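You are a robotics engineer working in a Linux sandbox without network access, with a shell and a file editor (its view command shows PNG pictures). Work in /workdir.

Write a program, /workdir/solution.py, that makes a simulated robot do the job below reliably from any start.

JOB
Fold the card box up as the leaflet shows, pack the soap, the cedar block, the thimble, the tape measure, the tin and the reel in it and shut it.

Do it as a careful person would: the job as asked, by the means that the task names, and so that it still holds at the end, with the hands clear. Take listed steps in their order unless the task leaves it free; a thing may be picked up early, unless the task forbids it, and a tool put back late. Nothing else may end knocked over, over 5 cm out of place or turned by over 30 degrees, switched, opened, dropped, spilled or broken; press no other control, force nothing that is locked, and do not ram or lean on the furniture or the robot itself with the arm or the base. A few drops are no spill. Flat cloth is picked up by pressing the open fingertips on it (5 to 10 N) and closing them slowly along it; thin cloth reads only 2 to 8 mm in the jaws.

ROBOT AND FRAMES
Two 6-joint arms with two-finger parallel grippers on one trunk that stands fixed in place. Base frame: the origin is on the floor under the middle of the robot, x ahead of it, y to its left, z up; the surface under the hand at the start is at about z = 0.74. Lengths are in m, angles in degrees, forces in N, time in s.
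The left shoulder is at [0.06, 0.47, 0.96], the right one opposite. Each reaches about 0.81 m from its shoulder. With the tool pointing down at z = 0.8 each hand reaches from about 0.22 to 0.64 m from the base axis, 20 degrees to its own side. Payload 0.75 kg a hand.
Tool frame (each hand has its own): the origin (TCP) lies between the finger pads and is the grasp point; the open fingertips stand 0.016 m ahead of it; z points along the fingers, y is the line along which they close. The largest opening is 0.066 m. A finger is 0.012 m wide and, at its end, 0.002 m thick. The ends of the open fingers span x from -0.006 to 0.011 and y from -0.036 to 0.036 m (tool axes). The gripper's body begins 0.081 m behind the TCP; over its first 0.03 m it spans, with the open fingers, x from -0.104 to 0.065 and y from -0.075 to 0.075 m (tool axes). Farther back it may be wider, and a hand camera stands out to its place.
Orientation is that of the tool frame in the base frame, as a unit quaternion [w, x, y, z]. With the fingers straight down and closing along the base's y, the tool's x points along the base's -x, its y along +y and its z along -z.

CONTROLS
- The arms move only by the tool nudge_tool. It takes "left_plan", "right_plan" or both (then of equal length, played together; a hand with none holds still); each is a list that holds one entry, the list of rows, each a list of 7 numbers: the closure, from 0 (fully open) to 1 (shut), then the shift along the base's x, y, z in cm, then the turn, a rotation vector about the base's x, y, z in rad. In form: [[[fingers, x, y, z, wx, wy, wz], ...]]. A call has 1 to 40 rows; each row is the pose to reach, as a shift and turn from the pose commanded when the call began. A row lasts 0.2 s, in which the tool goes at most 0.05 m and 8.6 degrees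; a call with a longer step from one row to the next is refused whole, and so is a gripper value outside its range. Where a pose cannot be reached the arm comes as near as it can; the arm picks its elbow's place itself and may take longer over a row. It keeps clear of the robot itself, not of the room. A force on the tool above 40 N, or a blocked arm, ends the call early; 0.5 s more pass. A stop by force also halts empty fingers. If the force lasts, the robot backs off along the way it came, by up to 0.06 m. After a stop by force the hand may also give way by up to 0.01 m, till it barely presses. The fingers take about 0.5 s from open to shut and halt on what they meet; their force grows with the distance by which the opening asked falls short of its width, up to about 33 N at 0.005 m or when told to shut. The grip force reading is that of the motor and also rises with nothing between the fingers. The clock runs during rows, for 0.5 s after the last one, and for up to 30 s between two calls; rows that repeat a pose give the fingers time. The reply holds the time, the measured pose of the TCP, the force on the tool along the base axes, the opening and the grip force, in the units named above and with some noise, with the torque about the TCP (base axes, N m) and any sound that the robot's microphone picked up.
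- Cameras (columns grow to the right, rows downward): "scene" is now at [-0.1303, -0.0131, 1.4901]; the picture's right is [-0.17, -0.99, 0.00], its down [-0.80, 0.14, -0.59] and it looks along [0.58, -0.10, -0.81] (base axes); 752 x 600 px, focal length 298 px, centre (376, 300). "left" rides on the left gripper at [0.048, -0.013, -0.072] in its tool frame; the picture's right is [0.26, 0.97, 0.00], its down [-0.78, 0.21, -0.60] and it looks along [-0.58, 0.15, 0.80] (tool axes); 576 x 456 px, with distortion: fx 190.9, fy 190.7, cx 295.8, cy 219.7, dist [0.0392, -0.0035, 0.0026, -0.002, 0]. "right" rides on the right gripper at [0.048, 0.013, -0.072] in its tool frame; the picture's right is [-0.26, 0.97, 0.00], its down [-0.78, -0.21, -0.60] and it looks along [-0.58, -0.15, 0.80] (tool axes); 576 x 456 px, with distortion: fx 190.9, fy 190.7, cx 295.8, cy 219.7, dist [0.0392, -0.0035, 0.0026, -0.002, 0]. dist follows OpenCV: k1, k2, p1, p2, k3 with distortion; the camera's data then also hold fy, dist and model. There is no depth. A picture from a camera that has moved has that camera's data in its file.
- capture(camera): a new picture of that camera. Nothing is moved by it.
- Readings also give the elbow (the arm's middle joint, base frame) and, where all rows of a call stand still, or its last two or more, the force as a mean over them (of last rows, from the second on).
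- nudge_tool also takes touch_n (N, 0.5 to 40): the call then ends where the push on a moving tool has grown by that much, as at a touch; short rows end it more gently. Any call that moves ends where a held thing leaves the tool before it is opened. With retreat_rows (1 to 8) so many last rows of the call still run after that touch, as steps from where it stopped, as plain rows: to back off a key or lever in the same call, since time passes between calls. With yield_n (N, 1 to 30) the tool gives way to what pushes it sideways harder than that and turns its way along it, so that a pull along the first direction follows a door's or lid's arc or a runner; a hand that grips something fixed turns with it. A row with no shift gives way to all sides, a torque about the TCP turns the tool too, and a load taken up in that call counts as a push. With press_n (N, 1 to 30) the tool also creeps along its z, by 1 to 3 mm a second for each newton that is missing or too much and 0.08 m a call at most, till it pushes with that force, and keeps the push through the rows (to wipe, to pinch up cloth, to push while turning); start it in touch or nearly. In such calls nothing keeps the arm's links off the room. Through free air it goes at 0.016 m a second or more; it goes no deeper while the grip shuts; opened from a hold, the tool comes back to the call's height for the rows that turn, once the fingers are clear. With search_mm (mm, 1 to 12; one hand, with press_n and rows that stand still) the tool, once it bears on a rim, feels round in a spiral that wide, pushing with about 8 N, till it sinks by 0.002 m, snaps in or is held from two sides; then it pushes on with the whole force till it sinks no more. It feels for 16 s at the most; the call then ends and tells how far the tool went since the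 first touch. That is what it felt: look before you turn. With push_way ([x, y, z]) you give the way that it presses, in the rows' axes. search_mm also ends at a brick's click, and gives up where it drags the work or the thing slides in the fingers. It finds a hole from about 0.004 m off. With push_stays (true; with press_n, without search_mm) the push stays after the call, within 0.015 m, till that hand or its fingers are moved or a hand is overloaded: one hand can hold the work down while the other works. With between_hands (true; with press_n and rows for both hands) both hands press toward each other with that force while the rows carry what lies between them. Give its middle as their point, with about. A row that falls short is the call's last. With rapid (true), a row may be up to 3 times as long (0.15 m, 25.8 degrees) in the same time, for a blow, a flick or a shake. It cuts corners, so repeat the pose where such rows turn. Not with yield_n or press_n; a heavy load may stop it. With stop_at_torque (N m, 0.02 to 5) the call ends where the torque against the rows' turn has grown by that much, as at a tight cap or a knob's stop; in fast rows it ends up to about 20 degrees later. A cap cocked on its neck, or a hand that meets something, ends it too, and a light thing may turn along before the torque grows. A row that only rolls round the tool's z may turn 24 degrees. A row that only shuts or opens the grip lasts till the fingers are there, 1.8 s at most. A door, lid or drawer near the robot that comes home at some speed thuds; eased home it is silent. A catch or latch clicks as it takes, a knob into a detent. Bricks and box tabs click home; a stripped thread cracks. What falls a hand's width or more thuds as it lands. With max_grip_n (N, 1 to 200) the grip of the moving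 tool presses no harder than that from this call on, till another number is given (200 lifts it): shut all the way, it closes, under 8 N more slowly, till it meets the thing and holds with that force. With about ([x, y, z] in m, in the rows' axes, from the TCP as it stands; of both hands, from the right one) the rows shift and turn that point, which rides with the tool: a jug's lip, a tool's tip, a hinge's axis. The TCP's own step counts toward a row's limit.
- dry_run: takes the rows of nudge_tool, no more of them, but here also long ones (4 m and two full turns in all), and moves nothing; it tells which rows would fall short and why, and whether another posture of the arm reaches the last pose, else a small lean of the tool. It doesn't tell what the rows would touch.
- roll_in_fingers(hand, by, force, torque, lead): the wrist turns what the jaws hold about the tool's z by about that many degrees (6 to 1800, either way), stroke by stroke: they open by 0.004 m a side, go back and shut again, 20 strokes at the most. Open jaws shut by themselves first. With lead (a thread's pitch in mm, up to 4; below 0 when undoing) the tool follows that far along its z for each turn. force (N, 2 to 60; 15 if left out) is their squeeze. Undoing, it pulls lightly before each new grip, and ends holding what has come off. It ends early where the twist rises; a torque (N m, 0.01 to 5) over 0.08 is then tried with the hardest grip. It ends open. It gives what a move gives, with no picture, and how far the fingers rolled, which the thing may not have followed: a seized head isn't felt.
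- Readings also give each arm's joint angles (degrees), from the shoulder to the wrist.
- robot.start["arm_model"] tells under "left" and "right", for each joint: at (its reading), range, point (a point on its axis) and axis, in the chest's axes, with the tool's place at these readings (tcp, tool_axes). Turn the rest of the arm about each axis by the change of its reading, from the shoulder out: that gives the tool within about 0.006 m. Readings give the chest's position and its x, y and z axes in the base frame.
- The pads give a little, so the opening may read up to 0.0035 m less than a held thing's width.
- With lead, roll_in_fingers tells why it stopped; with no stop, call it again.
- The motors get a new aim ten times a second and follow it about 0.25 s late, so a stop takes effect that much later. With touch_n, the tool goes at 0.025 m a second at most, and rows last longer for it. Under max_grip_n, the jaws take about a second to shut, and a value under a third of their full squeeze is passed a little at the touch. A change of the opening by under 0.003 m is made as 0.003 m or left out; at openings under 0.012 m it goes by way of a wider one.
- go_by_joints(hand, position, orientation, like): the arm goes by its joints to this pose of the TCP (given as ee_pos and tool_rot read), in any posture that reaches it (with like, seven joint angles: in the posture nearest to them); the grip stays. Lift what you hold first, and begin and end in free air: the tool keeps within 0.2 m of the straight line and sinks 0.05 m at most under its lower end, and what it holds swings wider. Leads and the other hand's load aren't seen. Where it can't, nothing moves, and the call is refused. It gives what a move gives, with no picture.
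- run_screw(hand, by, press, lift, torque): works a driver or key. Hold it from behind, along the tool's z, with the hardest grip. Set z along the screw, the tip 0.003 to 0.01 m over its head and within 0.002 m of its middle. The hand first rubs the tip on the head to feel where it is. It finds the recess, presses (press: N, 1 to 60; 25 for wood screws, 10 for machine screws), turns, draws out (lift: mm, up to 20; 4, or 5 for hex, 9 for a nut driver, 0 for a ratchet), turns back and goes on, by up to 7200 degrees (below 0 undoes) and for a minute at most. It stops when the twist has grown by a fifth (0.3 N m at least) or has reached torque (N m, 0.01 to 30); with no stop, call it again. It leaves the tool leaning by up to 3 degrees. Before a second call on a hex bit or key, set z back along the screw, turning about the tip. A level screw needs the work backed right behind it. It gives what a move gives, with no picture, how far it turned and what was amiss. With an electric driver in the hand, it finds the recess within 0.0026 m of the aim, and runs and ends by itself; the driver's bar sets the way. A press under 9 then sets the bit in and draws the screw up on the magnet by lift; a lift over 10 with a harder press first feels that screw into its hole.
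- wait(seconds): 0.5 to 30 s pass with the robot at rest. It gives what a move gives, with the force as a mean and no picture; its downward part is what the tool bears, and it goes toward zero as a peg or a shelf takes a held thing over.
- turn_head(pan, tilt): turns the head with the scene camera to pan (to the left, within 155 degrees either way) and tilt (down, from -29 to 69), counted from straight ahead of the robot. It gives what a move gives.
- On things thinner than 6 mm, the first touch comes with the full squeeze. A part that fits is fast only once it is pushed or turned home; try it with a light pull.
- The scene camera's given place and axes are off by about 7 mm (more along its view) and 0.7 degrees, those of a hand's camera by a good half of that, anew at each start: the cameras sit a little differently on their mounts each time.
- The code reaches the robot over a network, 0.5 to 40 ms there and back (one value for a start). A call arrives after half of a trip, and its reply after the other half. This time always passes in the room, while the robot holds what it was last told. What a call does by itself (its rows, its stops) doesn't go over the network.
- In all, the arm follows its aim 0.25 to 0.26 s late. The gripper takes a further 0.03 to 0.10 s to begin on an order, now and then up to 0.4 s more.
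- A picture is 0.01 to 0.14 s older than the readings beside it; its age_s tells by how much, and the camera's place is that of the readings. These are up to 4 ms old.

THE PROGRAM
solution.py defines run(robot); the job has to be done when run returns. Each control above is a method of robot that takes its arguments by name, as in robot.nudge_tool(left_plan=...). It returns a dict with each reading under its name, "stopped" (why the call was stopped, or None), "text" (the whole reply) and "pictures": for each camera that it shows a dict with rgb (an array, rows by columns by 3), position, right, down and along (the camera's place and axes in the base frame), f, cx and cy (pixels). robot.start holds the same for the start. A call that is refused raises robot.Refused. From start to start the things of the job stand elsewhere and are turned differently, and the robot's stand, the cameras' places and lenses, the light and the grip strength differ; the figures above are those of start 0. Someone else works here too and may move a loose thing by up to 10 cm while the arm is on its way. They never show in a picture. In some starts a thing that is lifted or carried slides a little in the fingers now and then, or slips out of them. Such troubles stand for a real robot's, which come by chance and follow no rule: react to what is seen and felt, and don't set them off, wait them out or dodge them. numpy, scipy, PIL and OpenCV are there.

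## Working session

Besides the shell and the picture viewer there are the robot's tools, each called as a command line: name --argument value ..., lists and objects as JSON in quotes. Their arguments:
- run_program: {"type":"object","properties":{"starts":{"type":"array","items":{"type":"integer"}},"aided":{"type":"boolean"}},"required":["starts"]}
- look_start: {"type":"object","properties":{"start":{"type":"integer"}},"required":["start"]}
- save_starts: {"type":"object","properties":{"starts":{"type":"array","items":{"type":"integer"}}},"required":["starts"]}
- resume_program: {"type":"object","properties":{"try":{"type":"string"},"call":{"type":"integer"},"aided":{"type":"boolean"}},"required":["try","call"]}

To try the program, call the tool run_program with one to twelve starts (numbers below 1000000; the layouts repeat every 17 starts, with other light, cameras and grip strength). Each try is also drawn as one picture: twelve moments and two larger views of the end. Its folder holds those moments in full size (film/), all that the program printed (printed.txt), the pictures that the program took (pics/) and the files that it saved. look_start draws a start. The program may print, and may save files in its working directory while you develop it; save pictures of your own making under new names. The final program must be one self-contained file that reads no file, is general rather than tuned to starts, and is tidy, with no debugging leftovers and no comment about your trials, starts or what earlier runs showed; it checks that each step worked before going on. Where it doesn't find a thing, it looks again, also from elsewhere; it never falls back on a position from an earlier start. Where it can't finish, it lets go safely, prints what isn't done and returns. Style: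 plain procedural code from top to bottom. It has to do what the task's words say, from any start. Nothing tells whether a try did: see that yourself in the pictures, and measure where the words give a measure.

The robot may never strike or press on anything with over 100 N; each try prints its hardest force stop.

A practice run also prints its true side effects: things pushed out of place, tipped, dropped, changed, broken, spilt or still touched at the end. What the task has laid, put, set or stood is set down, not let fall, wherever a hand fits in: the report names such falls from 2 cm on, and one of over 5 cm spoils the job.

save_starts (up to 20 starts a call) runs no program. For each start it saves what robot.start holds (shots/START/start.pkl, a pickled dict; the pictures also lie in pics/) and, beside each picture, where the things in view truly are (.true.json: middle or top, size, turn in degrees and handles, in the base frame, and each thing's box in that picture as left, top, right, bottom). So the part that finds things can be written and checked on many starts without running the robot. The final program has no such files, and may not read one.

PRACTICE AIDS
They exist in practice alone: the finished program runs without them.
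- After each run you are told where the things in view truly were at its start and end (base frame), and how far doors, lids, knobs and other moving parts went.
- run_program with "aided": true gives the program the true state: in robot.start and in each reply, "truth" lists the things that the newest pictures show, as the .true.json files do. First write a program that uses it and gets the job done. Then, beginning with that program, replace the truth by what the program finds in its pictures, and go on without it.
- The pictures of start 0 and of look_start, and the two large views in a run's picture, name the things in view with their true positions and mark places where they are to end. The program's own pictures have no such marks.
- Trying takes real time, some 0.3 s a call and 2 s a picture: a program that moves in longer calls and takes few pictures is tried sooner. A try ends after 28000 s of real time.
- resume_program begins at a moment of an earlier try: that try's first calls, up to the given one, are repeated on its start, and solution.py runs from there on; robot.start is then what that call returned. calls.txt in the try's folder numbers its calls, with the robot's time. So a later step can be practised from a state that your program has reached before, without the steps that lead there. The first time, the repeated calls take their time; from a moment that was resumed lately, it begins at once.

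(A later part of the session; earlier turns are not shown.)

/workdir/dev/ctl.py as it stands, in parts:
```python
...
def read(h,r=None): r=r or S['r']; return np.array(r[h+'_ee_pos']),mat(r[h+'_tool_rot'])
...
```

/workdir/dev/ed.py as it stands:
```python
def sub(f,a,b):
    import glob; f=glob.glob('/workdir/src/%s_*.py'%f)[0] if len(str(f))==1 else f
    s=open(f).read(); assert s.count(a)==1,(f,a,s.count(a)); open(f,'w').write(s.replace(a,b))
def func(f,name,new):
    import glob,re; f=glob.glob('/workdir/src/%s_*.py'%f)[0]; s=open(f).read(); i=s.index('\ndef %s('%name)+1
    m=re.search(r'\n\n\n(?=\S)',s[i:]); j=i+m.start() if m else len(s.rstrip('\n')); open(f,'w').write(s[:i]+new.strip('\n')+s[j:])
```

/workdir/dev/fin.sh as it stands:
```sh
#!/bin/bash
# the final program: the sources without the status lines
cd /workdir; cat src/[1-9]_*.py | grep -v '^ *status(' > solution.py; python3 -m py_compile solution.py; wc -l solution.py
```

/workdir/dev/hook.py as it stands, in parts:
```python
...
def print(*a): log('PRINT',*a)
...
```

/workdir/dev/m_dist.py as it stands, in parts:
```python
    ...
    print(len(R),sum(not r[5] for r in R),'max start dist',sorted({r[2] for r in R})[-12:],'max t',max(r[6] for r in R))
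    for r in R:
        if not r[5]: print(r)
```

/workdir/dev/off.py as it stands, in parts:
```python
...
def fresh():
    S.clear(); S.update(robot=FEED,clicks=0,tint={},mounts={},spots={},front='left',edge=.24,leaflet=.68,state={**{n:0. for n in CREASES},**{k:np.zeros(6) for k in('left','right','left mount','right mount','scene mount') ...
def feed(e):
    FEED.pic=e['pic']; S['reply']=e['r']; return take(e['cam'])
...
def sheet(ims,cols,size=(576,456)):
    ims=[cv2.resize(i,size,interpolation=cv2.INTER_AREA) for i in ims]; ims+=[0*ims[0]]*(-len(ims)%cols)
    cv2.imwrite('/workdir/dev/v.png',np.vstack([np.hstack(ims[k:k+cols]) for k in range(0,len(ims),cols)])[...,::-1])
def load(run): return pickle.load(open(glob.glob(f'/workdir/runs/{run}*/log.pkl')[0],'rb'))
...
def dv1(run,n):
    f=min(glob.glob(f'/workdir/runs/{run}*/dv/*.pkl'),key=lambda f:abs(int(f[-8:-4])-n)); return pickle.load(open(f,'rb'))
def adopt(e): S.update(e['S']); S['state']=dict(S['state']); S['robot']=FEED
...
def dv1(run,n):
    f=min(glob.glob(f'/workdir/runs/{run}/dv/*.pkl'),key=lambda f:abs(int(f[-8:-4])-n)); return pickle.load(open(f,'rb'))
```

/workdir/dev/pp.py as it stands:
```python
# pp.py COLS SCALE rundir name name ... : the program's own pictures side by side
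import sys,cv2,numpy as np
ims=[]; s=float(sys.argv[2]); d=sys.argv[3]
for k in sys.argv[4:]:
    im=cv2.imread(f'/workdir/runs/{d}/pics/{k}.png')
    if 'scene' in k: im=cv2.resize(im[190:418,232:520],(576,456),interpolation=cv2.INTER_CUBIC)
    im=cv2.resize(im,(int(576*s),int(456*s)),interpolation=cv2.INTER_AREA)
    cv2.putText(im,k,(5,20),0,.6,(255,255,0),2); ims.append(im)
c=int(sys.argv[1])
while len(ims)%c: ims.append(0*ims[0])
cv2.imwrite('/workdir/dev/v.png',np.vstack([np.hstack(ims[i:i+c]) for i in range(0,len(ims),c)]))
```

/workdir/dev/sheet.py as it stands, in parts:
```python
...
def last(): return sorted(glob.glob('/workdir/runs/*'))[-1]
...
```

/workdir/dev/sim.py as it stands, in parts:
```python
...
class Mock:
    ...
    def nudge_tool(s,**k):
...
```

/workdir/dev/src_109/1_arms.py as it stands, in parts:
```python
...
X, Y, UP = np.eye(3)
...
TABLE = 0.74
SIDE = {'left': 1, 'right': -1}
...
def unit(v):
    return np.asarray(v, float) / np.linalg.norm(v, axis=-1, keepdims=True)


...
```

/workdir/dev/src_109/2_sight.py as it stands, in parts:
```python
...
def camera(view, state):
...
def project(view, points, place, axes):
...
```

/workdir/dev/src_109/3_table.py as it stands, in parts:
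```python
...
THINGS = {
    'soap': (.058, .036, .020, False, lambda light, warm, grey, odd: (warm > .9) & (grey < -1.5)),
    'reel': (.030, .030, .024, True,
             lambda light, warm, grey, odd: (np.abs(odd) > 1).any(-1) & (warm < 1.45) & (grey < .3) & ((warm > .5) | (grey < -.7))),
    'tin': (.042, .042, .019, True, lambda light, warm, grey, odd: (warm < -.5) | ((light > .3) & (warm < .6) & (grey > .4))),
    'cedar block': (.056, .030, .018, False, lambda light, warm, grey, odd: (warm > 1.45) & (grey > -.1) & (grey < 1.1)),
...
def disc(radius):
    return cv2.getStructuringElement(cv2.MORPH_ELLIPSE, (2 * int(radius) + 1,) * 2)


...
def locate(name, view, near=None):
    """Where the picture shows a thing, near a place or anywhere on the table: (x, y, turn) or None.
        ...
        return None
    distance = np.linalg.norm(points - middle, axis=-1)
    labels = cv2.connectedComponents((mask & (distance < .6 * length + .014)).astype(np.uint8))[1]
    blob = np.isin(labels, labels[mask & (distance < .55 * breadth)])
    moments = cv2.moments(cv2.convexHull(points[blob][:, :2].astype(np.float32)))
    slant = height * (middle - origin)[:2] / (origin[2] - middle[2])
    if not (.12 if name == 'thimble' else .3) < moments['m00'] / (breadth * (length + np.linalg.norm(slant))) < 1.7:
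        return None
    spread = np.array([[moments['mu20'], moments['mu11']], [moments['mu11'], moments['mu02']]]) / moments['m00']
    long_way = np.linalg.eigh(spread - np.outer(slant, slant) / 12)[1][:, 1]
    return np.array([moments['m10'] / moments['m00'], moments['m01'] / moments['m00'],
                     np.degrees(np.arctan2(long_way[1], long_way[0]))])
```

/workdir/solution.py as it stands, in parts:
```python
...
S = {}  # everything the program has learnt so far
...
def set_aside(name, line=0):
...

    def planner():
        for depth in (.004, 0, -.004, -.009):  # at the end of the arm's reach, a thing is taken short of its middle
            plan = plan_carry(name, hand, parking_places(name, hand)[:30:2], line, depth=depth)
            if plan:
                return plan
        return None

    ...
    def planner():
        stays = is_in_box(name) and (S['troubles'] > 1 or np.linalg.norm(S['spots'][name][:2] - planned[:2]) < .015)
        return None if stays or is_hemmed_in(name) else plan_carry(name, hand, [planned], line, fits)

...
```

```bash
cd /workdir && sed -n '/^def finger_mount/,/^def [a-z]*(/p' src/2_sight.py | head -50; sed -n '/^def take/,/^def /p' src/2_sight.py | head -40; grep -n "^FINGER" -A4 src/2_sight.py; python3 - <<'EOF'
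import pickle,glob
print({(round(s['left_grip_width'],3),round(s['right_grip_width'],3)) for s in (pickle.load(open(p,'rb')) for p in glob.glob('shots/*/start.pkl'))}, len(glob.glob('shots/*/start.pkl')))
EOF
```

```text
def finger_mount(views):
    """How a hand's camera really sits, from the edges of the open fingers in its pictures."""
    view, light = views[0], np.mean([np.exp(v['image'][..., 0] - 4) for v in views], 0)
    lines = []
    for s in (1, -1):
        heel, toe = np.array([-.0015, s * OPEN / 2, .016]), np.array([.0082, s * OPEN / 2, .016])
        inner, outer = np.array([-.353, s * .0964, -1]), np.array([.2085, s * .42, -1])
        for a, b, count in ((heel + .0015 * X, toe - .0015 * X, 8), (heel + .002 * inner, heel + .05 * inner, 20),
                            (toe + s * .0025 * Y + .002 * outer, toe + s * .0025 * Y + .03 * outer, 14)):
            lines += [(p, unit(b - a), unit(p - [.003, s * .037, 0])) for p in np.linspace(a, b, count)]
    points, along, outward = map(np.array, zip(*lines))
    error = np.zeros(6)
    for reach in (30, 20, 12, 8, 5, 3, 3):
        pixels, normals, _ = normals_in_picture(view, points, along, outward, shifted(view['place'], view['axes'], error))
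        offsets, values = profiles(light, pixels, normals, reach)
        offset, strength = peak(offsets, gaussian_filter1d(values, 1.6, axis=1, order=1))
        targets, trust = pixels + offset[:, None] * normals, 3 * normals * (strength > .02)[:, None]
        error = fit(lambda e: ((project(view, points, *shifted(view['place'], view['axes'], e)) - targets) * trust).sum(1),
                    error, np.repeat([.004, .005], 3), reach)
    return error


def look(hands, creases=()):
def take(name):
    """A picture in three channels: log brightness, warmth (table 0, card 1), greyness (table 0, grey 1)."""
    picture = call('capture', camera=name)['pictures'][name]
    red, green, blue = cv2.split(np.log(cv2.GaussianBlur(picture['rgb'].astype(np.float32), (0, 0), .8) + 4))
    tints = np.dstack([red - green, blue - green])
    if name not in S['tint']:
        S['tint'][name] = table_tint(tints[green > 4])
    mix = np.column_stack([CARD_TINT / (CARD_TINT @ CARD_TINT), [2.4, 4.7]])
    image = np.dstack([(red + green) / 2, (tints - S['tint'][name]) @ mix]).astype(np.float32)
    axes = Rotation.from_matrix(np.column_stack([picture[k] for k in ('right', 'down', 'along')])).as_matrix()
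    view = {'name': name, 'image': image, 'place': np.array(picture['position']), 'axes': axes,
            'focal': np.array([picture['f'], picture.get('fy', picture['f'])]),
            'centre': np.array([picture['cx'], picture['cy']]) - .5, 'dist': picture.get('dist', np.zeros(5))}
    if name in SIDE:
        tcp, tool = reading(name)
        place = S['mounts'].setdefault(name, tool.T @ (view['place'] - tcp))
        view.update(joints=joints(name), place=place, axes=tool.T @ axes)
    return view


def shifted(place, axes, error):
{(0.066, 0.066)} 37
```

```bash
cd /workdir; cp dev/final_109.py solution.py; cat >> solution.py <<'EOF'


_run, _plan_carry = run, plan_carry


def plan_carry(name, hand, places, line, fits=None, depth=.004):
    plan = _plan_carry(name, hand, places, line, fits, depth)
    if name == 'reel':
        print('plan', S['spots'][name].round(4), depth, plan is not None, np.degrees(S['state'][hand]).round(2))
    return plan


def run(robot):
    robot.start = robot.nudge_tool(left_plan=[[[0., 0, 0, 0, 0, 0, 0]] * 4])
    _run(robot)
EOF
```

```text
(no output)
```

resume_program --try "108_start217" --call 44

```text
start 217: the program ran to its end; ended at 119 s after 63 calls; force stops 0; side effects: none; picture: runs/112_start217/film.png
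truly, at the start (base frame, m): card box middle [0.447, 0.075, 0.741], turned 166.0 degrees; soap middle [0.505, 0.413, 0.75], turned 101.0 degrees; card box inside top [0.446, 0.073, 0.743], turned 166.0 degrees; cedar block middle [0.357, -0.328, 0.749], turned -131.0 degrees; thimble middle [0.526, -0.262, 0.751], turned -92.0 degrees; tape measure middle [0.698, -0.305, 0.748], turned 48.0 degrees; tin middle [0.289, 0.393, 0.749], turned 140.0 degrees; reel middle [0.643, 0.093, 0.752], turned 53.0 degrees; card box right side middle [0.33, 0.104, 0.741], turned to 0.0 degrees (shut 90.0, open 0.0); card box right front ear middle [0.356, 0.208, 0.741], turned to -0.0 degrees (shut 90.0, open 0.0); card box right back ear middle [0.304, 0.002, 0.741], turned to 0.0 degrees (shut 90.0, open 0.0); card box right lid wing middle [0.289, -0.102, 0.741], turned to 0.0 degrees (shut 90.0, open 0.0); card box front wall middle [0.472, 0.177, 0.741], turned to -0.0 degrees (shut 90.0, open 0.0); card box wall top middle [0.479, 0.204, 0.741], turned to -0.0 degrees (shut 90.0, open 0.0); card box back wall middle [0.421, -0.028, 0.741], turned to -0.0 degrees (shut 90.0, open 0.0); card box lid middle [0.397, -0.125, 0.741], turned to 0.0 degrees (shut 90.0, open 0.0)
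truly, at the end (base frame, m): card box middle [0.447, 0.075, 0.741], turned 166.0 degrees; soap middle [0.505, 0.413, 0.75], turned 101.0 degrees; card box inside top [0.446, 0.073, 0.743], turned 166.0 degrees; cedar block middle [0.357, -0.328, 0.749], turned -131.0 degrees; thimble middle [0.526, -0.262, 0.751], turned -92.0 degrees; tape measure middle [0.698, -0.305, 0.748], turned 48.0 degrees; tin middle [0.289, 0.393, 0.749], turned 140.0 degrees; reel middle [0.632, 0.023, 0.752], turned 57.0 degrees; drum head middle [0.368, -0.755, 0.749], turned -90.0 degrees; drum shell middle [0.565, -0.72, 0.802], turned -90.0 degrees; card box lid flap middle [0.374, -0.219, 0.741], turned to 0.0 degrees (shut 90.0, open 0.0); card box right front ear middle [0.356, 0.208, 0.741], turned to -0.0 degrees (shut 90.0, open 0.0)
truly, parts that move: card box right side turns from 90 (shut) to 0 (open) degrees: 0 at the start, 0 to 0 on the way, 0 at the end; card box right front ear turns from 90 (shut) to 0 (open) degrees: -0 at the start, -0 to -0 on the way, -0 at the end; card box right back ear turns from 90 (shut) to 0 (open) degrees: 0 at the start, 0 to 0 on the way, 0 at the end; card box right lid wing turns from 90 (shut) to 0 (open) degrees: 0 at the start, 0 to 0 on the way, 0 at the end; card box front wall turns from 90 (shut) to 0 (open) degrees: -0 at the start, -0 to -0 on the way, -0 at the end; card box wall top turns from 90 (shut) to 0 (open) degrees: -0 at the start, -0 to -0 on the way, -0 at the end; card box back wall turns from 90 (shut) to 0 (open) degrees: -0 at the start, -0 to -0 on the way, -0 at the end; card box lid turns from 90 (shut) to 0 (open) degrees: 0 at the start, 0 to 0 on the way, 0 at the end
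 3.68 -2.59  0.1 ]
plan [6.434000e-01 1.900000e-02 1.789705e+02] -0.004 False [-0.65 -0.28 -0.02  3.68 -2.59  0.1 ]
plan [6.434000e-01 1.900000e-02 1.789705e+02] -0.009 False [-0.65 -0.28 -0.02  3.68 -2.59  0.1 ]
clear table: the reel is out of reach
plan [6.435000e-01 1.910000e-02 1.798019e+02] 0.004 False [-0.65 -0.28 -0.02  3.68 -2.59  0.1 ]
plan [6.435000e-01 1.910000e-02 1.798019e+02] 0 False [-0.65 -0.28 -0.02  3.68 -2.59  0.1 ]
plan [6.435000e-01 1.910000e-02 1.798019e+02] -0.004 False [-0.65 -0.28 -0.02  3.68 -2.59  0.1 ]
plan [6.435000e-01 1.910000e-02 1.798019e+02] -0.009 False [-0.65 -0.28 -0.02  3.68 -2.59  0.1 ]
clear table: the reel is out of reach
plan [ 6.434000e-01  1.910000e-02 -1.791988e+02] 0.004 False [-0.65 -0.28 -0.02  3.68 -2.59  0.1 ]
plan [ 6.434000e-01  1.910000e-02 -1.791988e+02] 0 False [-0.65 -0.28 -0.02  3.68 -2.59  0.1 ]
plan [ 6.434000e-01  1.910000e-02 -1.791988e+02] -0.004 False [-0.65 -0.28 -0.02  3.68 -2.59  0.1 ]
plan [ 6.434000e-01  1.910000e-02 -1.791988e+02] -0.009 False [-0.65 -0.28 -0.02  3.68 -2.59  0.1 ]
clear table: the reel is out of reach
plan [ 6.435000e-01  1.920000e-02 -1.792719e+02] 0.004 False [-0.65 -0.28 -0.02  3.68 -2.59  0.1 ]
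plan [ 6.435000e-01  1.920000e-02 -1.792719e+02] 0 False [-0.65 -0.28 -0.02  3.68 -2.59  0.1 ]
plan [ 6.435000e-01  1.920000e-02 -1.792719e+02] -0.004 False [-0.65 -0.28 -0.02  3.68 -2.59  0.1 ]
plan [ 6.435000e-01  1.920000e-02 -1.792719e+02] -0.009 False [-0.65 -0.28 -0.02  3.68 -2.59  0.1 ]
clear table: the reel is out of reach
plan [ 6.435000e-01  1.910000e-02 -1.794013e+02] 0.004 False [-0.65 -0.28 -0.02  3.68 -2.59  0.1 ]
plan [ 6.435000e-01  1.910000e-02 -1.794013e+02] 0 False [-0.65 -0.28 -0.02  3.68 -2.59  0.1 ]
plan [ 6.435000e-01  1.910000e-02 -1.794013e+02] -0.004 False [-0.65 -0.28 -0.02  3.68 -2.59  0.1 ]
plan [ 6.435000e-01  1.910000e-02 -1.794013e+02] -0.009 False [-0.65 -0.28 -0.02  3.68 -2.59  0.1 ]
clear table: the reel is out of reach
plan [6.434000e-01 1.910000e-02 1.794142e+02] 0.004 False [-0.65 -0.28 -0.02  3.68 -2.59  0.1 ]
plan [6.434000e-01 1.910000e-02 1.794142e+02] 0 False [-0.65 -0.28 -0.02  3.68 -2.59  0.1 ]
plan [6.434000e-01 1.910000e-02 1.794142e+02] -0.004 False [-0.65 -0.28 -0.02  3.68 -2.59  0.1 ]
plan [6.434000e-01 1.910000e-02 1.794142e+02] -0.009 False [-0.65 -0.28 -0.02  3.68 -2.59  0.1 ]
clear table: the reel is out of reach
Not done: "clear table" and the steps after it.
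Not packed: soap, reel, tin, cedar block, tape measure, thimble.
```

```bash
cd /workdir && cp dev/final_109.py solution.py; cmp solution.py runs/109_start234/solution.py && echo restored
```

```text
restored
```

```bash
cd /workdir && cat > /tmp/e2.py <<'EOF'
exec(open('dev/ed.py').read())
sub(5,'''    def planner():
        for depth in (.004, 0, -.004, -.009):  # at the end of the arm's reach, a thing is taken short of its middle
''','''    def planner():
        """For a thing that seems out of reach the hand aims short, near enough for its camera to tell the true place."""
        for depth in (.004, 0, -.004, -.009, -.02, -.035):
''')
EOF
python3 /tmp/e2.py; dev/fin.sh; cp solution.py dev/final_113.py; rm -rf dev/src_113; cp -r src dev/src_113
cat >> solution.py <<'EOF'


_run, _plan_carry = run, plan_carry


def plan_carry(name, hand, places, line, fits=None, depth=.004):
    plan = _plan_carry(name, hand, places, line, fits, depth)
    if name == 'reel' and plan:
        print('plan %.4f %.4f' % tuple(S['spots'][name][:2]), depth)
    return plan


def run(robot):
    robot.start = robot.nudge_tool(left_plan=[[[0., 0, 0, 0, 0, 0, 0]] * 4])
    _run(robot)
EOF
```

```text
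1905 solution.py
```

resume_program --try "108_start217" --call 44

```text
start 217: the program ran to its end; ended at 245 s after 144 calls; force stops 0; side effects: none; picture: runs/113_start217/film.png
truly, at the start (base frame, m): card box middle [0.447, 0.075, 0.741], turned 166.0 degrees; soap middle [0.505, 0.413, 0.75], turned 101.0 degrees; card box inside top [0.446, 0.073, 0.743], turned 166.0 degrees; cedar block middle [0.357, -0.328, 0.749], turned -131.0 degrees; thimble middle [0.526, -0.262, 0.751], turned -92.0 degrees; tape measure middle [0.698, -0.305, 0.748], turned 48.0 degrees; tin middle [0.289, 0.393, 0.749], turned 140.0 degrees; reel middle [0.643, 0.093, 0.752], turned 53.0 degrees; card box right side middle [0.33, 0.104, 0.741], turned to 0.0 degrees (shut 90.0, open 0.0); card box right front ear middle [0.356, 0.208, 0.741], turned to -0.0 degrees (shut 90.0, open 0.0); card box right back ear middle [0.304, 0.002, 0.741], turned to 0.0 degrees (shut 90.0, open 0.0); card box right lid wing middle [0.289, -0.102, 0.741], turned to 0.0 degrees (shut 90.0, open 0.0); card box front wall middle [0.472, 0.177, 0.741], turned to -0.0 degrees (shut 90.0, open 0.0); card box wall top middle [0.479, 0.204, 0.741], turned to -0.0 degrees (shut 90.0, open 0.0); card box back wall middle [0.421, -0.028, 0.741], turned to -0.0 degrees (shut 90.0, open 0.0); card box lid middle [0.397, -0.125, 0.741], turned to 0.0 degrees (shut 90.0, open 0.0)
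truly, at the end (base frame, m): card box middle [0.447, 0.075, 0.741], turned 166.0 degrees; soap middle [0.505, 0.413, 0.75], turned 101.0 degrees; card box inside top [0.446, 0.073, 0.743], turned 166.0 degrees; cedar block middle [0.361, -0.398, 0.749], turned 180.0 degrees; thimble middle [0.527, -0.4, 0.751], turned -93.0 degrees; tape measure middle [0.698, -0.305, 0.748], turned 48.0 degrees; tin middle [0.289, 0.393, 0.749], turned 140.0 degrees; reel middle [0.639, 0.02, 0.752], turned 51.0 degrees; drum head middle [0.368, -0.755, 0.749], turned -90.0 degrees; drum shell middle [0.565, -0.72, 0.802], turned -90.0 degrees; card box lid flap middle [0.374, -0.219, 0.741], turned to 0.0 degrees (shut 90.0, open 0.0); card box right front ear middle [0.356, 0.208, 0.741], turned to -0.0 degrees (shut 90.0, open 0.0)
truly, parts that move: card box right side turns from 90 (shut) to 0 (open) degrees: 0 at the start, 0 to 0 on the way, 0 at the end; card box right front ear turns from 90 (shut) to 0 (open) degrees: -0 at the start, -0 to -0 on the way, -0 at the end; card box right back ear turns from 90 (shut) to 0 (open) degrees: 0 at the start, 0 to 0 on the way, 0 at the end; card box right lid wing turns from 90 (shut) to 0 (open) degrees: 0 at the start, 0 to 0 on the way, 0 at the end; card box front wall turns from 90 (shut) to 0 (open) degrees: -0 at the start, -0 to -0 on the way, -0 at the end; card box wall top turns from 90 (shut) to 0 (open) degrees: -0 at the start, -0 to -0 on the way, -0 at the end; card box back wall turns from 90 (shut) to 0 (open) degrees: -0 at the start, -0 to -0 on the way, -0 at the end; card box lid turns from 90 (shut) to 0 (open) degrees: 0 at the start, 0 to 0 on the way, 0 at the end
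plan 0.6434 0.0192 -0.02
plan 0.6528 0.0104 -0.035
clear table: the reel is not in the fingers
plan 0.6500 0.0173 -0.035
clear table: the reel is out of reach
plan 0.6499 0.0173 -0.035
clear table: the reel is out of reach
plan 0.6500 0.0173 -0.035
clear table: the reel is out of reach
plan 0.6499 0.0173 -0.035
clear table: the reel is out of reach
plan 0.6503 0.0172 -0.035
clear table: the reel is out of reach
Not done: "clear table" and the steps after it.
Not packed: soap, reel, tin, cedar block, tape measure, thimble.
```

```bash
cd /workdir && cp dev/final_113.py solution.py; diff dev/final_109.py solution.py
```

```text
1083c1083,1084
<         for depth in (.004, 0, -.004, -.009):  # at the end of the arm's reach, a thing is taken short of its middle
---
>         """For a thing that seems out of reach the hand aims short, near enough for its camera to tell the true place."""
>         for depth in (.004, 0, -.004, -.009, -.02, -.035):
```

```bash
cd /workdir && cp dev/final_109.py solution.py; cat dev/off.py; cat dev/e.py | head -60; ls runs/113_start217/pics/*.png | xargs -n1 basename | tr '\n' ' '; ls runs/101_start22 runs/101_start22/dv | head -20; cat runs/113_start217/pics/*_left.json | head -c 700
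```

```text
# offline helpers: load the sources, feed logged pictures
import sys,glob,pickle,time,json,numpy as np
np.set_printoptions(precision=3,suppress=True,linewidth=200)
for f in sorted(glob.glob('/workdir/src/[1-9]_*.py')): exec(compile(open(f).read(),f,'exec'))
class Feed:
    class Refused(Exception): pass
    def capture(s,camera): return dict(text='',pictures={camera:s.pic})
FEED=Feed()
def fresh():
    S.clear(); S.update(robot=FEED,clicks=0,tint={},mounts={},spots={},front='left',edge=.24,leaflet=.68,state={**{n:0. for n in CREASES},**{k:np.zeros(6) for k in('left','right','left mount','right mount','scene mount')},'pose':np.array([.4,0,0.])})
def feed(e):
    FEED.pic=e['pic']; S['reply']=e['r']; return take(e['cam'])
TN={'front':'front wall','top':'wall top','inner':'inner wall','back':'back wall','lid':'lid','flap':'lid flap'}
def tname(n):
    if n in TN: return 'card box '+TN[n]
    near='right' if S['front']=='left' else 'left'
    return 'card box '+n.replace('near',near).replace('far',OTHER[near]).replace('wing','lid wing')
def truestate(T,st):
    st=dict(st); b=T['card box']; m=SIDE[S['front']]
    st['pose']=np.array([b['centre'][0],m*b['centre'][1],m*((b['yaw']+(0 if m>0 else 180))%360-180)])
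    for n in CREASES:
        if tname(n) in T: st[n]=T[tname(n)]['now']
    return st
def draw(view,pic,state,scale=1):
    im=(255*(pic['rgb']/255.)**.75).astype(np.uint8); im=cv2.resize(im,None,fx=scale,fy=scale,interpolation=cv2.INTER_CUBIC); e=visible_edges(view,state)
    for p,f in zip(e['pixel'],e['free']): cv2.circle(im,tuple(((p+.5)*scale-.5).round().astype(int).tolist()),1,(255,0,0) if f else (0,80,255),-1)
    return im
def sheet(ims,cols,size=(576,456)):
    ims=[cv2.resize(i,size,interpolation=cv2.INTER_AREA) for i in ims]; ims+=[0*ims[0]]*(-len(ims)%cols)
    cv2.imwrite('/workdir/dev/v.png',np.vstack([np.hstack(ims[k:k+cols]) for k in range(0,len(ims),cols)])[...,::-1])
def load(run): return pickle.load(open(glob.glob(f'/workdir/runs/{run}*/log.pkl')[0],'rb'))
def dv(run): return [pickle.load(open(f,'rb')) for f in sorted(glob.glob(f'/workdir/runs/{run}*/dv/*.pkl'))]
def dv1(run,n):
    f=min(glob.glob(f'/workdir/runs/{run}*/dv/*.pkl'),key=lambda f:abs(int(f[-8:-4])-n)); return pickle.load(open(f,'rb'))
def adopt(e): S.update(e['S']); S['state']=dict(S['state']); S['robot']=FEED
def dv(run): return [pickle.load(open(f,'rb')) for f in sorted(glob.glob(f'/workdir/runs/{run}/dv/*.pkl'))]
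def dv1(run,n):
    f=min(glob.glob(f'/workdir/runs/{run}/dv/*.pkl'),key=lambda f:abs(int(f[-8:-4])-n)); return pickle.load(open(f,'rb'))
_status=status
def status(h,tag=''):
    if D['T'] and tag in('raised back','lowered','near','steered','entered','held','down','lifted'):
        n=D['n']; call('capture',camera='scene'); call('capture',camera=S['front']); tag+=' '+' '.join('%s %.1f'%(short(k),D['T'][tname(k)]['now']) for k in('top','back','lid','flap','near wing','far wing') if D['T'].get(tname(k),{'n':0})['n']>n)+' box %.4f %.4f'%tuple(D['T']['card box']['centre'][:2])
    if D['T'] and tag in('raised','pinched'):
        n=D['n']; call('capture',camera='scene'); call('capture',camera=S['front']); tag+=' '+' '.join('%s %.1f'%(short(k),D['T'][tname(k)]['now']) for k in('near side','far side') if D['T'].get(tname(k),{'n':0})['n']>n)
    _status(h,tag)
_status2=status
def status(h,tag=''):
    if D['T'] and tag[:4] in('roll','tilt') and globals().get('SEAT'):
        n=D['n']; call('capture',camera='scene'); call('capture',camera=S['front']); tag+=' '+' '.join('%s %.0f'%(short(k),D['T'][tname(k)]['now']) for k in('front','top','inner','near front ear','far front ear') if D['T'].get(tname(k),{'n':0})['n']>n)
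    _status2(h,tag)
060_scene.png 062_left.png 064_left.png 067_left.png 069_left.png 071_left.png 075_right.png 077_right.png 080_right.png 082_right.png 084_right.png 087_scene.png 090_left.png 104_scene.png 105_left.png 107_scene.png 110_right.png 129_right.png 150_left.png 159_scene.png 160_left.png 162_scene.png 165_left.png 173_scene.png 174_left.png 176_scene.png 179_left.png 187_scene.png 188_left.png 190_scene.png 193_left.png 201_scene.png 202_left.png 204_scene.png 207_left.png 215_scene.png 216_left.png runs/101_start22:
calls.txt
dv
film
film.png
log.txt
marks.pkl
pics
printed.txt
solution.py

runs/101_start22/dv:
0006.pkl
0008.pkl
0010.pkl
0012.pkl
0014.pkl
0016.pkl
0019.pkl
0021.pkl
{"position": [0.3012, 0.1852, 0.9819], "right": [-0.2417, 0.8434, -0.4799], "down": [0.6521, 0.5074, 0.5633], "along": [0.7186, -0.1767, -0.6726], "f": 190.9, "cx": 295.8, "cy": 219.7, "fy": 190.7, "dist": [0.0392, -0.0035, 0.0026, -0.002, 0], "model": "radial", "age_s": 0.035}{"position": [0.3868, 0.1544, 0.9328], "right": [0.9652, 0.2361, -0.1124], "down": [0.206, -0.4223, 0.8827], "along": [0.1609, -0.8752, -0.4562], "f": 190.9, "cx": 295.8, "cy": 219.7, "fy": 190.7, "dist": [0.0392, -0.0035, 0.0026, -0.002, 0], "model": "radial", "age_s": 0.021}{"position": [0.4435, 0.1853, 0.9215], "right": [0.8479, -0.4198, 0.3236], "down": [-0.4212, -0.1631, 0.8922], "along": [-0.3217, -0.8928, -0.315
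```

```bash
cd /workdir && python3 - <<'EOF'
exec(open('dev/off.py').read())
e=dv1('101_start22',40); print(e.keys(), list(e['S'].keys())); print([k for k in e['r']][:30]); t=e['r'].get('truth') or e.get('T'); print(str(t)[:600])
import os
print([(d.split('/')[-2],len(os.listdir(d))) for d in sorted(glob.glob('runs/*/dv')) if d.split('/')[-2]>='082'])
EOF
python3 dev/pp.py 3 .75 113_start217 087_scene 090_left 150_left; python3 - <<'EOF'
import cv2,numpy as np
a=cv2.imread('/workdir/runs/113_start217/pics/090_left.png'); b=cv2.imread('/workdir/runs/113_start217/pics/087_scene.png')
v=cv2.imread('/workdir/dev/v.png')
z=np.hstack([cv2.resize(a[70:190,230:380],(432,342),interpolation=cv2.INTER_CUBIC),cv2.resize(b[250:290,345:395],(432,342),interpolation=cv2.INTER_CUBIC),np.zeros((342,432,3),np.uint8)])
cv2.imwrite('/workdir/dev/v.png',np.vstack([v,z]))
EOF
```

```text
dict_keys(['cam', 'n', 'pic', 'r', 'truth', 'S']) ['clicks', 'tint', 'mounts', 'sent', 'q', 'way', 'trim', 'state', 'spots', 'packed', 'on_the_way', 'holding', 'pins', 'clamp', 'troubles', 'aim', 'edge', 'ends', 'leaflet outline', 'front', 'lid', 'i']
['stopped', 'clock', 'left_ee_pos', 'left_tool_rot', 'left_force', 'left_wrist_torque', 'left_grip_width', 'left_finger_force', 'left_joint angles', 'left_elbow', 'right_ee_pos', 'right_tool_rot', 'right_force', 'right_wrist_torque', 'right_grip_width', 'right_finger_force', 'right_joint angles', 'right_elbow', "left joints allow a turn about the tool's z of", 'chest position', 'chest axes', 'head pan, tilt']
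None
[('082_start13', 170), ('082_start6', 120), ('083_start13', 109), ('083_start6', 106), ('084_start6', 51), ('085_start6', 28), ('086_start6', 46), ('087_start6', 27), ('088_start1', 19), ('088_start13', 27), ('089_start1', 19), ('089_start13', 19), ('090_start1', 209), ('090_start13', 135), ('091_start13', 72), ('092_start13', 24), ('093_start13', 26), ('094_start13', 38), ('095_start13', 32), ('096_start13', 191), ('096_start6', 200), ('097_start3', 37), ('097_start4', 46), ('098_start20', 208), ('098_start21', 195), ('098_start26', 216), ('098_start28', 137), ('100_start17', 205), ('100_start19', 195), ('100_start28', 195), ('100_start30', 196), ('101_start22', 215), ('101_start24', 203), ('101_start25', 202), ('101_start27', 209), ('101_start29', 195), ('101_start31', 193), ('101_start32', 203), ('101_start33', 242), ('102_start33', 0), ('103_start18', 209), ('103_start20', 276), ('103_start21', 176), ('103_start23', 300), ('103_start28', 271), ('103_start33', 202), ('105_start18', 233), ('105_start20', 260), ('105_start21', 275), ('105_start22', 282), ('105_start23', 294), ('105_start26', 280), ('105_start27', 260), ('105_start33', 237), ('106_start21', 191), ('106_start23', 190), ('106_start25', 366), ('106_start28', 374), ('106_start29', 260), ('106_start31', 249), ('107_start21', 225), ('107_start23', 335), ('107_start25', 245), ('107_start28', 224), ('107_start29', 216)]
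```

View /workdir/dev/v.png

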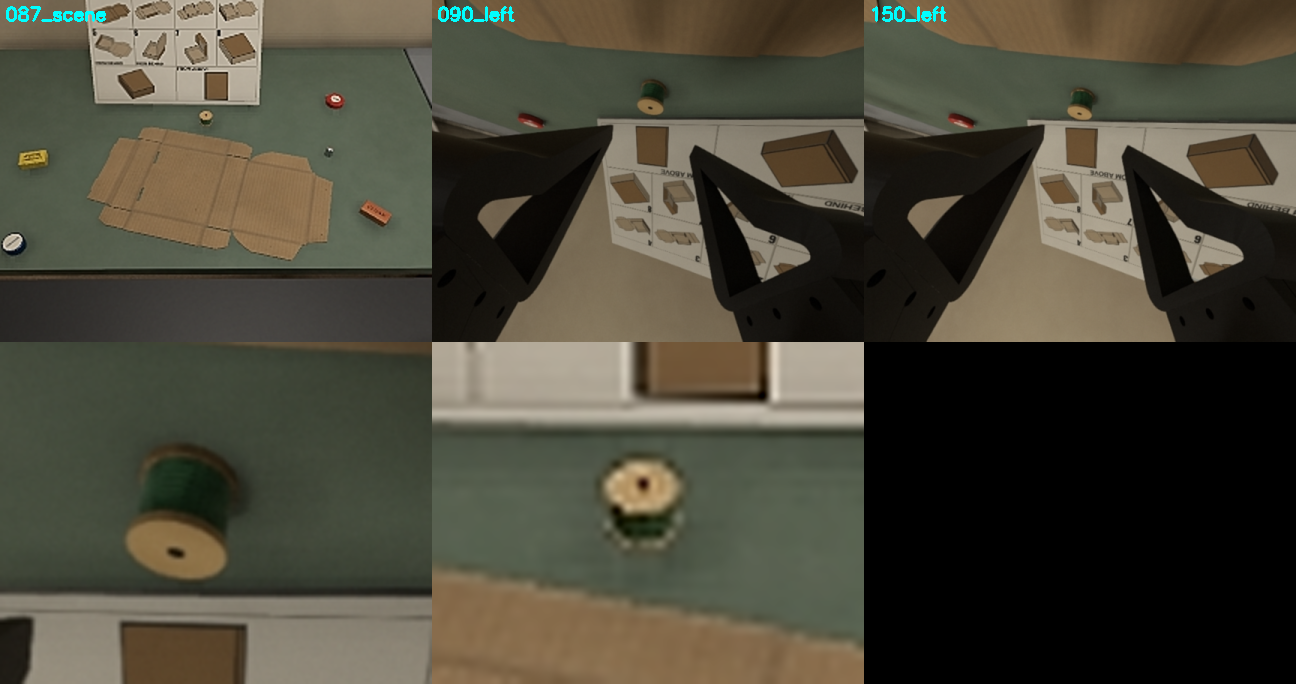

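```bash
cd /workdir && cat > dev/bias.py <<'EOF'
# bias.py [names] : error of locate along the view, against the truth, in logged pictures
exec(open('/workdir/dev/off.py').read())
import os
from multiprocessing import Pool
NAMES=sys.argv[1].split(',') if len(sys.argv)>1 else list(THINGS)
def one(d):
    out=[]; last={}
    for f in sorted(glob.glob(d+'/*.pkl')):
        e=pickle.load(open(f,'rb')); T=e['truth']
        if not T or 'leaflet outline' not in e['S'] or not np.any(e['S']['state']['left']): continue
        T=T if isinstance(T,dict) else {t['name']:t for t in T}
        view=None
        for name in NAMES:
            t=T.get(name)
            if not t or t.get('n',e['n'])<e['n']-1 or name in e['S']['packed'] or abs(t['centre'][2]-TABLE-THINGS[name][2]/2)>.006: continue
            fresh(); adopt(e); S.setdefault('on_the_way',set()); S.setdefault('packed',{}); S['spots']=dict(S['spots'])
            c=np.array(t['centre'])
            if e['cam']!='scene':
                tip,tool=e['S']['aim'][e['cam']][:2]
                if tip is None or np.linalg.norm(tip+.07*tool[:,2]-.02*UP-c)>.045: continue
            else:
                key=tuple(c.round(2))
                if last.get(name)==key or min(abs(e['S']['aim'][h][0][1]) for h in SIDE)<.45: continue
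                last[name]=key
            if view is None: view=feed(e)
            p=locate(name,view,c+[.004,.004,0]); o=camera(view,S['state'])[0]; r=(c-o)[:2]; u=unit(r)
            out.append((name,e['cam'][0]=='s',np.linalg.norm(r)/(o[2]-c[2]),*((np.nan,np.nan) if p is None else ((p[:2]-c[:2])@u*1e3,(p[:2]-c[:2])@[-u[1],u[0]]*1e3)),round(c[2]-TABLE,3),f[14:]))
    return out
if __name__=='__main__':
    R=sum(Pool(2).map(one,[d for d in sorted(glob.glob('/workdir/runs/*/dv')) if d.split('/')[-2]>='098']),[])
    pickle.dump(R,open('/workdir/dev/bias.pkl','wb'))
    for name in NAMES:
        for sc,lo,hi in ((0,0,.25),(0,.25,.6),(0,.6,9),(1,0,9)):
            a=np.array([r[3:5] for r in R if r[0]==name and r[1]==sc and lo<=r[2]<hi]).reshape(-1,2)
            if len(a):
                b=a[~np.isnan(a[:,0])]
                if len(b): print('%-13s %s %.2f+ n=%3d miss %2d along %5.1f [%5.1f %5.1f] across %4.1f +-%.1f'%(name,'scene' if sc else 'hand ',lo,len(a),len(a)-len(b),np.median(b[:,0]),*np.percentile(b[:,0],[3,97]),np.median(b[:,1]),b[:,1].std()))
EOF
time python3 dev/bias.py
```

```text
multiprocessing.pool.RemoteTraceback: 
"""
Traceback (most recent call last):
  File "/workdir/dev/bias.py", line 26, in one
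    p=locate(name,view,c+[.004,.004,0]); o=camera(view,S['state'])[0]; r=(c-o)[:2]; u=unit(r)
  File "/workdir/src/3_table.py", line 102, in locate
    for other, place in others(name).items():
                        ~~~~~~^^^^^^
  File "/workdir/src/3_table.py", line 75, in others
    places = {**S['spots'], **{other: at(*place) for other, place in S['packed'].items()}}
                                                                     ^^^^^^^^^^^^^^^^^
AttributeError: 'list' object has no attribute 'items'
"""

The above exception was the direct cause of the following exception:

Traceback (most recent call last):
  File "/workdir/dev/bias.py", line 30, in <module>
    R=sum(Pool(2).map(one,[d for d in sorted(glob.glob('/workdir/runs/*/dv')) if d.split('/')[-2]>='098']),[])
          ~~~~~~~~~~~^^^^^^^^^^^^^^^^^^^^^^^^^^^^^^^^^^^^^^^^^^^^^^^^^^^^^^^^^^^^^^^^^^^^^^^^^^^^^^^^^^^^^
AttributeError: 'list' object has no attribute 'items'

real	0m30.057s
user	0m53.248s
sys	0m4.165s
```

```bash
cd /workdir && sed -i "s/S.setdefault('packed',{});/S['packed']=S['packed'] if isinstance(S['packed'],dict) else {};/" dev/bias.py; time python3 dev/bias.py 2>&1 | tail -30
```

```text
soap          hand  0.00+ n= 41 miss  0 along   4.1 [ -5.2   6.2] across  0.0 +-4.4
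soap          hand  0.25+ n= 60 miss  0 along  -1.9 [ -7.4   6.0] across  0.9 +-3.2
soap          scene 0.00+ n= 84 miss  0 along  -2.4 [ -8.0   4.2] across -0.4 +-4.0
reel          hand  0.00+ n= 28 miss  0 along   5.9 [ -1.2   8.4] across -2.7 +-5.2
reel          hand  0.25+ n= 70 miss  1 along  -0.8 [ -4.6  12.3] across -1.0 +-25.2
reel          hand  0.60+ n=  1 miss  0 along  16.1 [ 16.1  16.1] across -2.1 +-0.0
reel          scene 0.00+ n= 88 miss  0 along   0.7 [ -6.9   8.7] across -0.1 +-4.4
tin           hand  0.00+ n= 10 miss  0 along   6.2 [ -5.8   7.0] across -7.9 +-7.7
tin           hand  0.25+ n= 61 miss  0 along  -2.2 [ -7.6   4.5] across -1.5 +-3.7
tin           hand  0.60+ n=  9 miss  0 along  -0.8 [ -1.2   5.7] across -5.1 +-3.0
tin           scene 0.00+ n= 75 miss  0 along  -3.8 [ -8.4   3.3] across -1.0 +-4.6
cedar block   hand  0.00+ n= 17 miss  0 along   3.8 [ -4.2   7.9] across  1.0 +-3.1
cedar block   hand  0.25+ n= 62 miss  0 along   0.2 [ -5.4   4.6] across  0.1 +-4.0
cedar block   scene 0.00+ n= 72 miss  1 along  -0.8 [ -7.3   8.7] across -0.2 +-3.1
tape measure  hand  0.00+ n= 17 miss  0 along   5.1 [ -6.3   9.1] across  1.0 +-2.8
tape measure  hand  0.25+ n= 71 miss  0 along  -0.7 [ -5.9   8.2] across -0.2 +-3.0
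tape measure  hand  0.60+ n=  1 miss  0 along   6.7 [  6.7   6.7] across -3.5 +-0.0
tape measure  scene 0.00+ n= 78 miss  2 along  -3.9 [-10.6   6.5] across -0.9 +-3.0
thimble       hand  0.00+ n= 12 miss  0 along   6.3 [  0.4   7.4] across -1.1 +-4.3
thimble       hand  0.25+ n= 64 miss  2 along  -2.1 [ -7.3   2.5] across  0.2 +-3.3
thimble       hand  0.60+ n=  8 miss  1 along  -6.6 [ -8.4  -2.0] across -0.5 +-4.5
thimble       scene 0.00+ n= 88 miss  7 along  -4.6 [-11.7   4.7] across -0.1 +-3.0
real	0m44.889s
user	1m21.728s
sys	0m4.847s
```

```bash
cd /workdir && python3 - <<'EOF'
s=open('dev/bias.py').read()
s=s.replace("round(c[2]-TABLE,3),f[14:]))","round(c[2]-TABLE,3),f[14:],u,None if p is None else (p[:2]-c[:2])*1e3))")
s=s.replace("    return out\n","""    g=[r[8] for r in out if r[0]!='reel' and not r[1] and r[8] is not None]; g=np.median(g,0) if len(g)>2 else None
    return [] if g is None else [r if r[8] is None else (*r[:3],(r[8]-g)@r[7],(r[8]-g)@[-r[7][1],r[7][0]],*r[5:7]) for r in out]
""")
s+="""    for r in R:
        if r[0]=='reel' and not np.hypot(*r[3:5])<(9 if r[1] else 5): print(r[1],np.round(r[2:6],3),r[6])
"""
open('dev/bias.py','w').write(s)
EOF
echo BEFORE; python3 dev/bias.py 2>&1 | grep -v '^soap\|^cedar\|^thim\|^tape'
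cat > /tmp/e3.py <<'EOF'
exec(open('dev/ed.py').read())
sub(3,'''    spread = np.array([[moments''','''    if name == 'reel':  # its thread hardly differs from the table, so an upright reel is placed by its bright top
        wood = (blob & (image[..., 1] > .5) & (image[..., 0] > np.percentile(image[blob, 0], 85) - .3)).astype(np.uint8)
        top = cv2.morphologyEx(cv2.morphologyEx(wood, cv2.MORPH_CLOSE, disc(.005 / step)), cv2.MORPH_OPEN, disc(.01 / step)) > 0
        if top.any():
            return (points[top].mean(0) - np.append(slant, 0) / 2) * [1, 1, 0]
    spread = np.array([[moments''')
EOF
python3 /tmp/e3.py; echo AFTER; python3 dev/bias.py 2>&1 | grep -v '^soap\|^cedar\|^thim\|^tape\|^tin'
```

```text
BEFORE
reel          hand  0.00+ n= 28 miss  0 along   3.1 [  0.3   6.1] across -0.1 +-1.8
reel          hand  0.25+ n= 70 miss  1 along   2.3 [ -2.8  13.8] across -0.6 +-23.9
reel          hand  0.60+ n=  1 miss  0 along   8.3 [  8.3   8.3] across -3.2 +-0.0
reel          scene 0.00+ n= 88 miss  0 along   2.7 [ -3.5   6.3] across -0.8 +-1.4
tin           hand  0.00+ n= 10 miss  0 along   1.4 [ -1.9   3.3] across -1.1 +-2.3
tin           hand  0.25+ n= 61 miss  0 along   0.4 [ -5.0   3.6] across -1.0 +-1.7
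tin           hand  0.60+ n=  9 miss  0 along   2.7 [  1.9   4.0] across -4.0 +-0.6
tin           scene 0.00+ n= 75 miss  0 along  -2.1 [ -6.7   1.9] across -1.3 +-1.4
False [ 0.25   5.634 -2.629  0.012] 098_start26/dv/0672.pkl
False [ 0.285  4.945 -2.341  0.012] 100_start17/dv/0607.pkl
False [ 0.966  8.35  -3.246  0.012] 100_start30/dv/0032.pkl
False [ 0.207  4.822 -6.255  0.012] 100_start30/dv/0591.pkl
False [  0.289  36.89  -55.017   0.015] 103_start33/dv/0648.pkl
False [  0.286  14.445 -58.135   0.015] 103_start33/dv/0662.pkl
False [  0.288   2.612 -62.322   0.015] 103_start33/dv/0670.pkl
False [  0.292   2.937 -61.672   0.015] 103_start33/dv/0685.pkl
False [  0.277   4.563 -61.84    0.015] 103_start33/dv/0693.pkl
False [  0.282   4.318 -62.018   0.015] 103_start33/dv/0708.pkl
False [  0.273   6.73  -61.606   0.015] 103_start33/dv/0716.pkl
False [  0.284   4.443 -61.498   0.015] 103_start33/dv/0731.pkl
False [  0.302   2.255 -60.866   0.015] 103_start33/dv/0739.pkl
False [  0.274   6.336 -61.551   0.015] 103_start33/dv/0754.pkl
False [  0.292   6.648 -56.645   0.015] 103_start33/dv/0762.pkl
False [ 0.251  2.204 -9.169  0.012] 105_start23/dv/0738.pkl
False [ 0.238  5.3   -2.969  0.012] 105_start26/dv/0043.pkl
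False [ 0.244  7.849 -5.08   0.012] 105_start26/dv/0688.pkl
False [0.317   nan   nan 0.015] 105_start33/dv/0627.pkl
False [  0.282  14.08  -63.825   0.015] 105_start33/dv/0640.pkl
False [  0.295   1.358 -68.044   0.015] 105_start33/dv/0648.pkl
AFTER
reel          hand  0.00+ n= 28 miss  0 along  -0.1 [ -3.1   3.0] across -0.8 +-1.6
reel          hand  0.25+ n= 70 miss  1 along  -1.2 [ -8.8   2.2] across -2.3 +-20.2
reel          hand  0.60+ n=  1 miss  0 along   4.2 [  4.2   4.2] across -3.5 +-0.0
reel          scene 0.00+ n= 88 miss  0 along  -1.4 [ -6.0   0.9] across -1.4 +-1.6
False [ 0.256 -5.287 -0.098  0.012] 098_start20/dv/0044.pkl
False [ 0.267 -5.158 -0.846  0.012] 098_start20/dv/0630.pkl
False [ 0.299 -5.221  0.332  0.012] 100_start19/dv/0044.pkl
False [ 0.966  4.194 -3.498  0.012] 100_start30/dv/0032.pkl
False [ 0.207  1.679 -6.064  0.012] 100_start30/dv/0591.pkl
False [ 0.261 -5.024 -0.097  0.012] 103_start20/dv/0044.pkl
False [  0.289  36.89  -55.017   0.015] 103_start33/dv/0648.pkl
False [  0.286  -0.331 -50.485   0.015] 103_start33/dv/0662.pkl
False [  0.288  -8.845 -52.835   0.015] 103_start33/dv/0670.pkl
False [  0.292  -8.328 -52.599   0.015] 103_start33/dv/0685.pkl
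False [  0.277  -6.611 -52.742   0.015] 103_start33/dv/0693.pkl
False [  0.282  -7.589 -52.905   0.015] 103_start33/dv/0708.pkl
False [  0.273  -5.757 -52.648   0.015] 103_start33/dv/0716.pkl
False [  0.284  -6.81  -52.008   0.015] 103_start33/dv/0731.pkl
False [  0.302 -10.33  -50.814   0.015] 103_start33/dv/0739.pkl
False [  0.274  -5.136 -52.286   0.015] 103_start33/dv/0754.pkl
False [  0.292  -6.727 -51.985   0.015] 103_start33/dv/0762.pkl
False [ 0.293 -1.08  -5.038  0.012] 105_start18/dv/0586.pkl
False [ 0.257 -5.934  0.876  0.012] 105_start20/dv/0044.pkl
False [ 0.279 -6.646  0.116  0.012] 105_start20/dv/0605.pkl
True [  0.967 -22.906   6.615   0.015] 105_start20/dv/0678.pkl
False [ 0.251  2.204 -9.169  0.012] 105_start23/dv/0738.pkl
False [ 0.244  4.5   -5.071  0.012] 105_start26/dv/0688.pkl
False [0.317   nan   nan 0.015] 105_start33/dv/0627.pkl
False [  0.282  -1.369 -56.877   0.015] 105_start33/dv/0640.pkl
False [  0.295 -12.662 -57.68    0.015] 105_start33/dv/0648.pkl
```

```bash
cd /workdir && cat > /tmp/e4.py <<'EOF'
exec(open('dev/ed.py').read())
sub(3,'''    if name == 'reel':  # its thread hardly differs from the table, so an upright reel is placed by its bright top
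''','''    if name == 'reel' and np.linalg.norm(slant) > height / 2:  # its thread hardly differs from the table: go by its top
''')
sub(5,"(.004, 0, -.004, -.009, -.02, -.035)","(.004, 0, -.004, -.009, -.02)")
EOF
python3 /tmp/e4.py; python3 dev/bias.py 2>&1 | grep '^reel'; python3 - <<'EOF'
exec(open('dev/off.py').read())
ims=[]
for n in (627,640,648):
    e=dv1('105_start33',n); fresh(); adopt(e); v=feed(e); T=e['truth']; T=T if isinstance(T,dict) else {t['name']:t for t in T}
    c=np.array(T['reel']['centre']); p=locate('reel',v,c); im=e['pic']['rgb'].copy(); print(n,c,T['reel'].get('n'),p,S['on_the_way'],S['packed'].keys(),S['spots'].keys(),S['state']['pose'])
    for q,col in ((c,(0,255,0)),(None if p is None else np.array([*p[:2],.752]),(255,0,0))):
        if q is not None: cv2.circle(im,tuple(project(v,q[None],*camera(v,S['state']))[0].astype(int).tolist()),6,col,2)
    ims.append(im)
sheet(ims,3,(432,342))
EOF
grep -n "reel" runs/105_start33/printed.txt | cut -c1-160 | head
```

```text
reel          hand  0.00+ n= 28 miss  0 along   3.1 [  0.3   6.1] across -0.1 +-1.8
reel          hand  0.25+ n= 70 miss  1 along   2.3 [ -2.8   6.6] across -0.6 +-23.4
reel          hand  0.60+ n=  1 miss  0 along   4.2 [  4.2   4.2] across -3.5 +-0.0
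reel          scene 0.00+ n= 88 miss  0 along  -1.4 [ -6.0   0.9] across -1.4 +-1.6
627 [0.386 0.053 0.755] None None {'reel'} dict_keys(['soap']) dict_keys(['cedar block', 'tin', 'thimble', 'tape measure']) [ 0.4   -0.001  0.112]
640 [0.386 0.053 0.755] None [0.329 0.036 0.   ] {'reel'} dict_keys(['soap']) dict_keys(['cedar block', 'tin', 'thimble', 'tape measure']) [ 0.399 -0.003 -0.007]
648 [0.386 0.053 0.755] None [ 0.324  0.019 93.361] {'reel'} dict_keys(['soap']) dict_keys(['cedar block', 'tin', 'thimble', 'tape measure']) [ 0.399 -0.003 -0.007]
```

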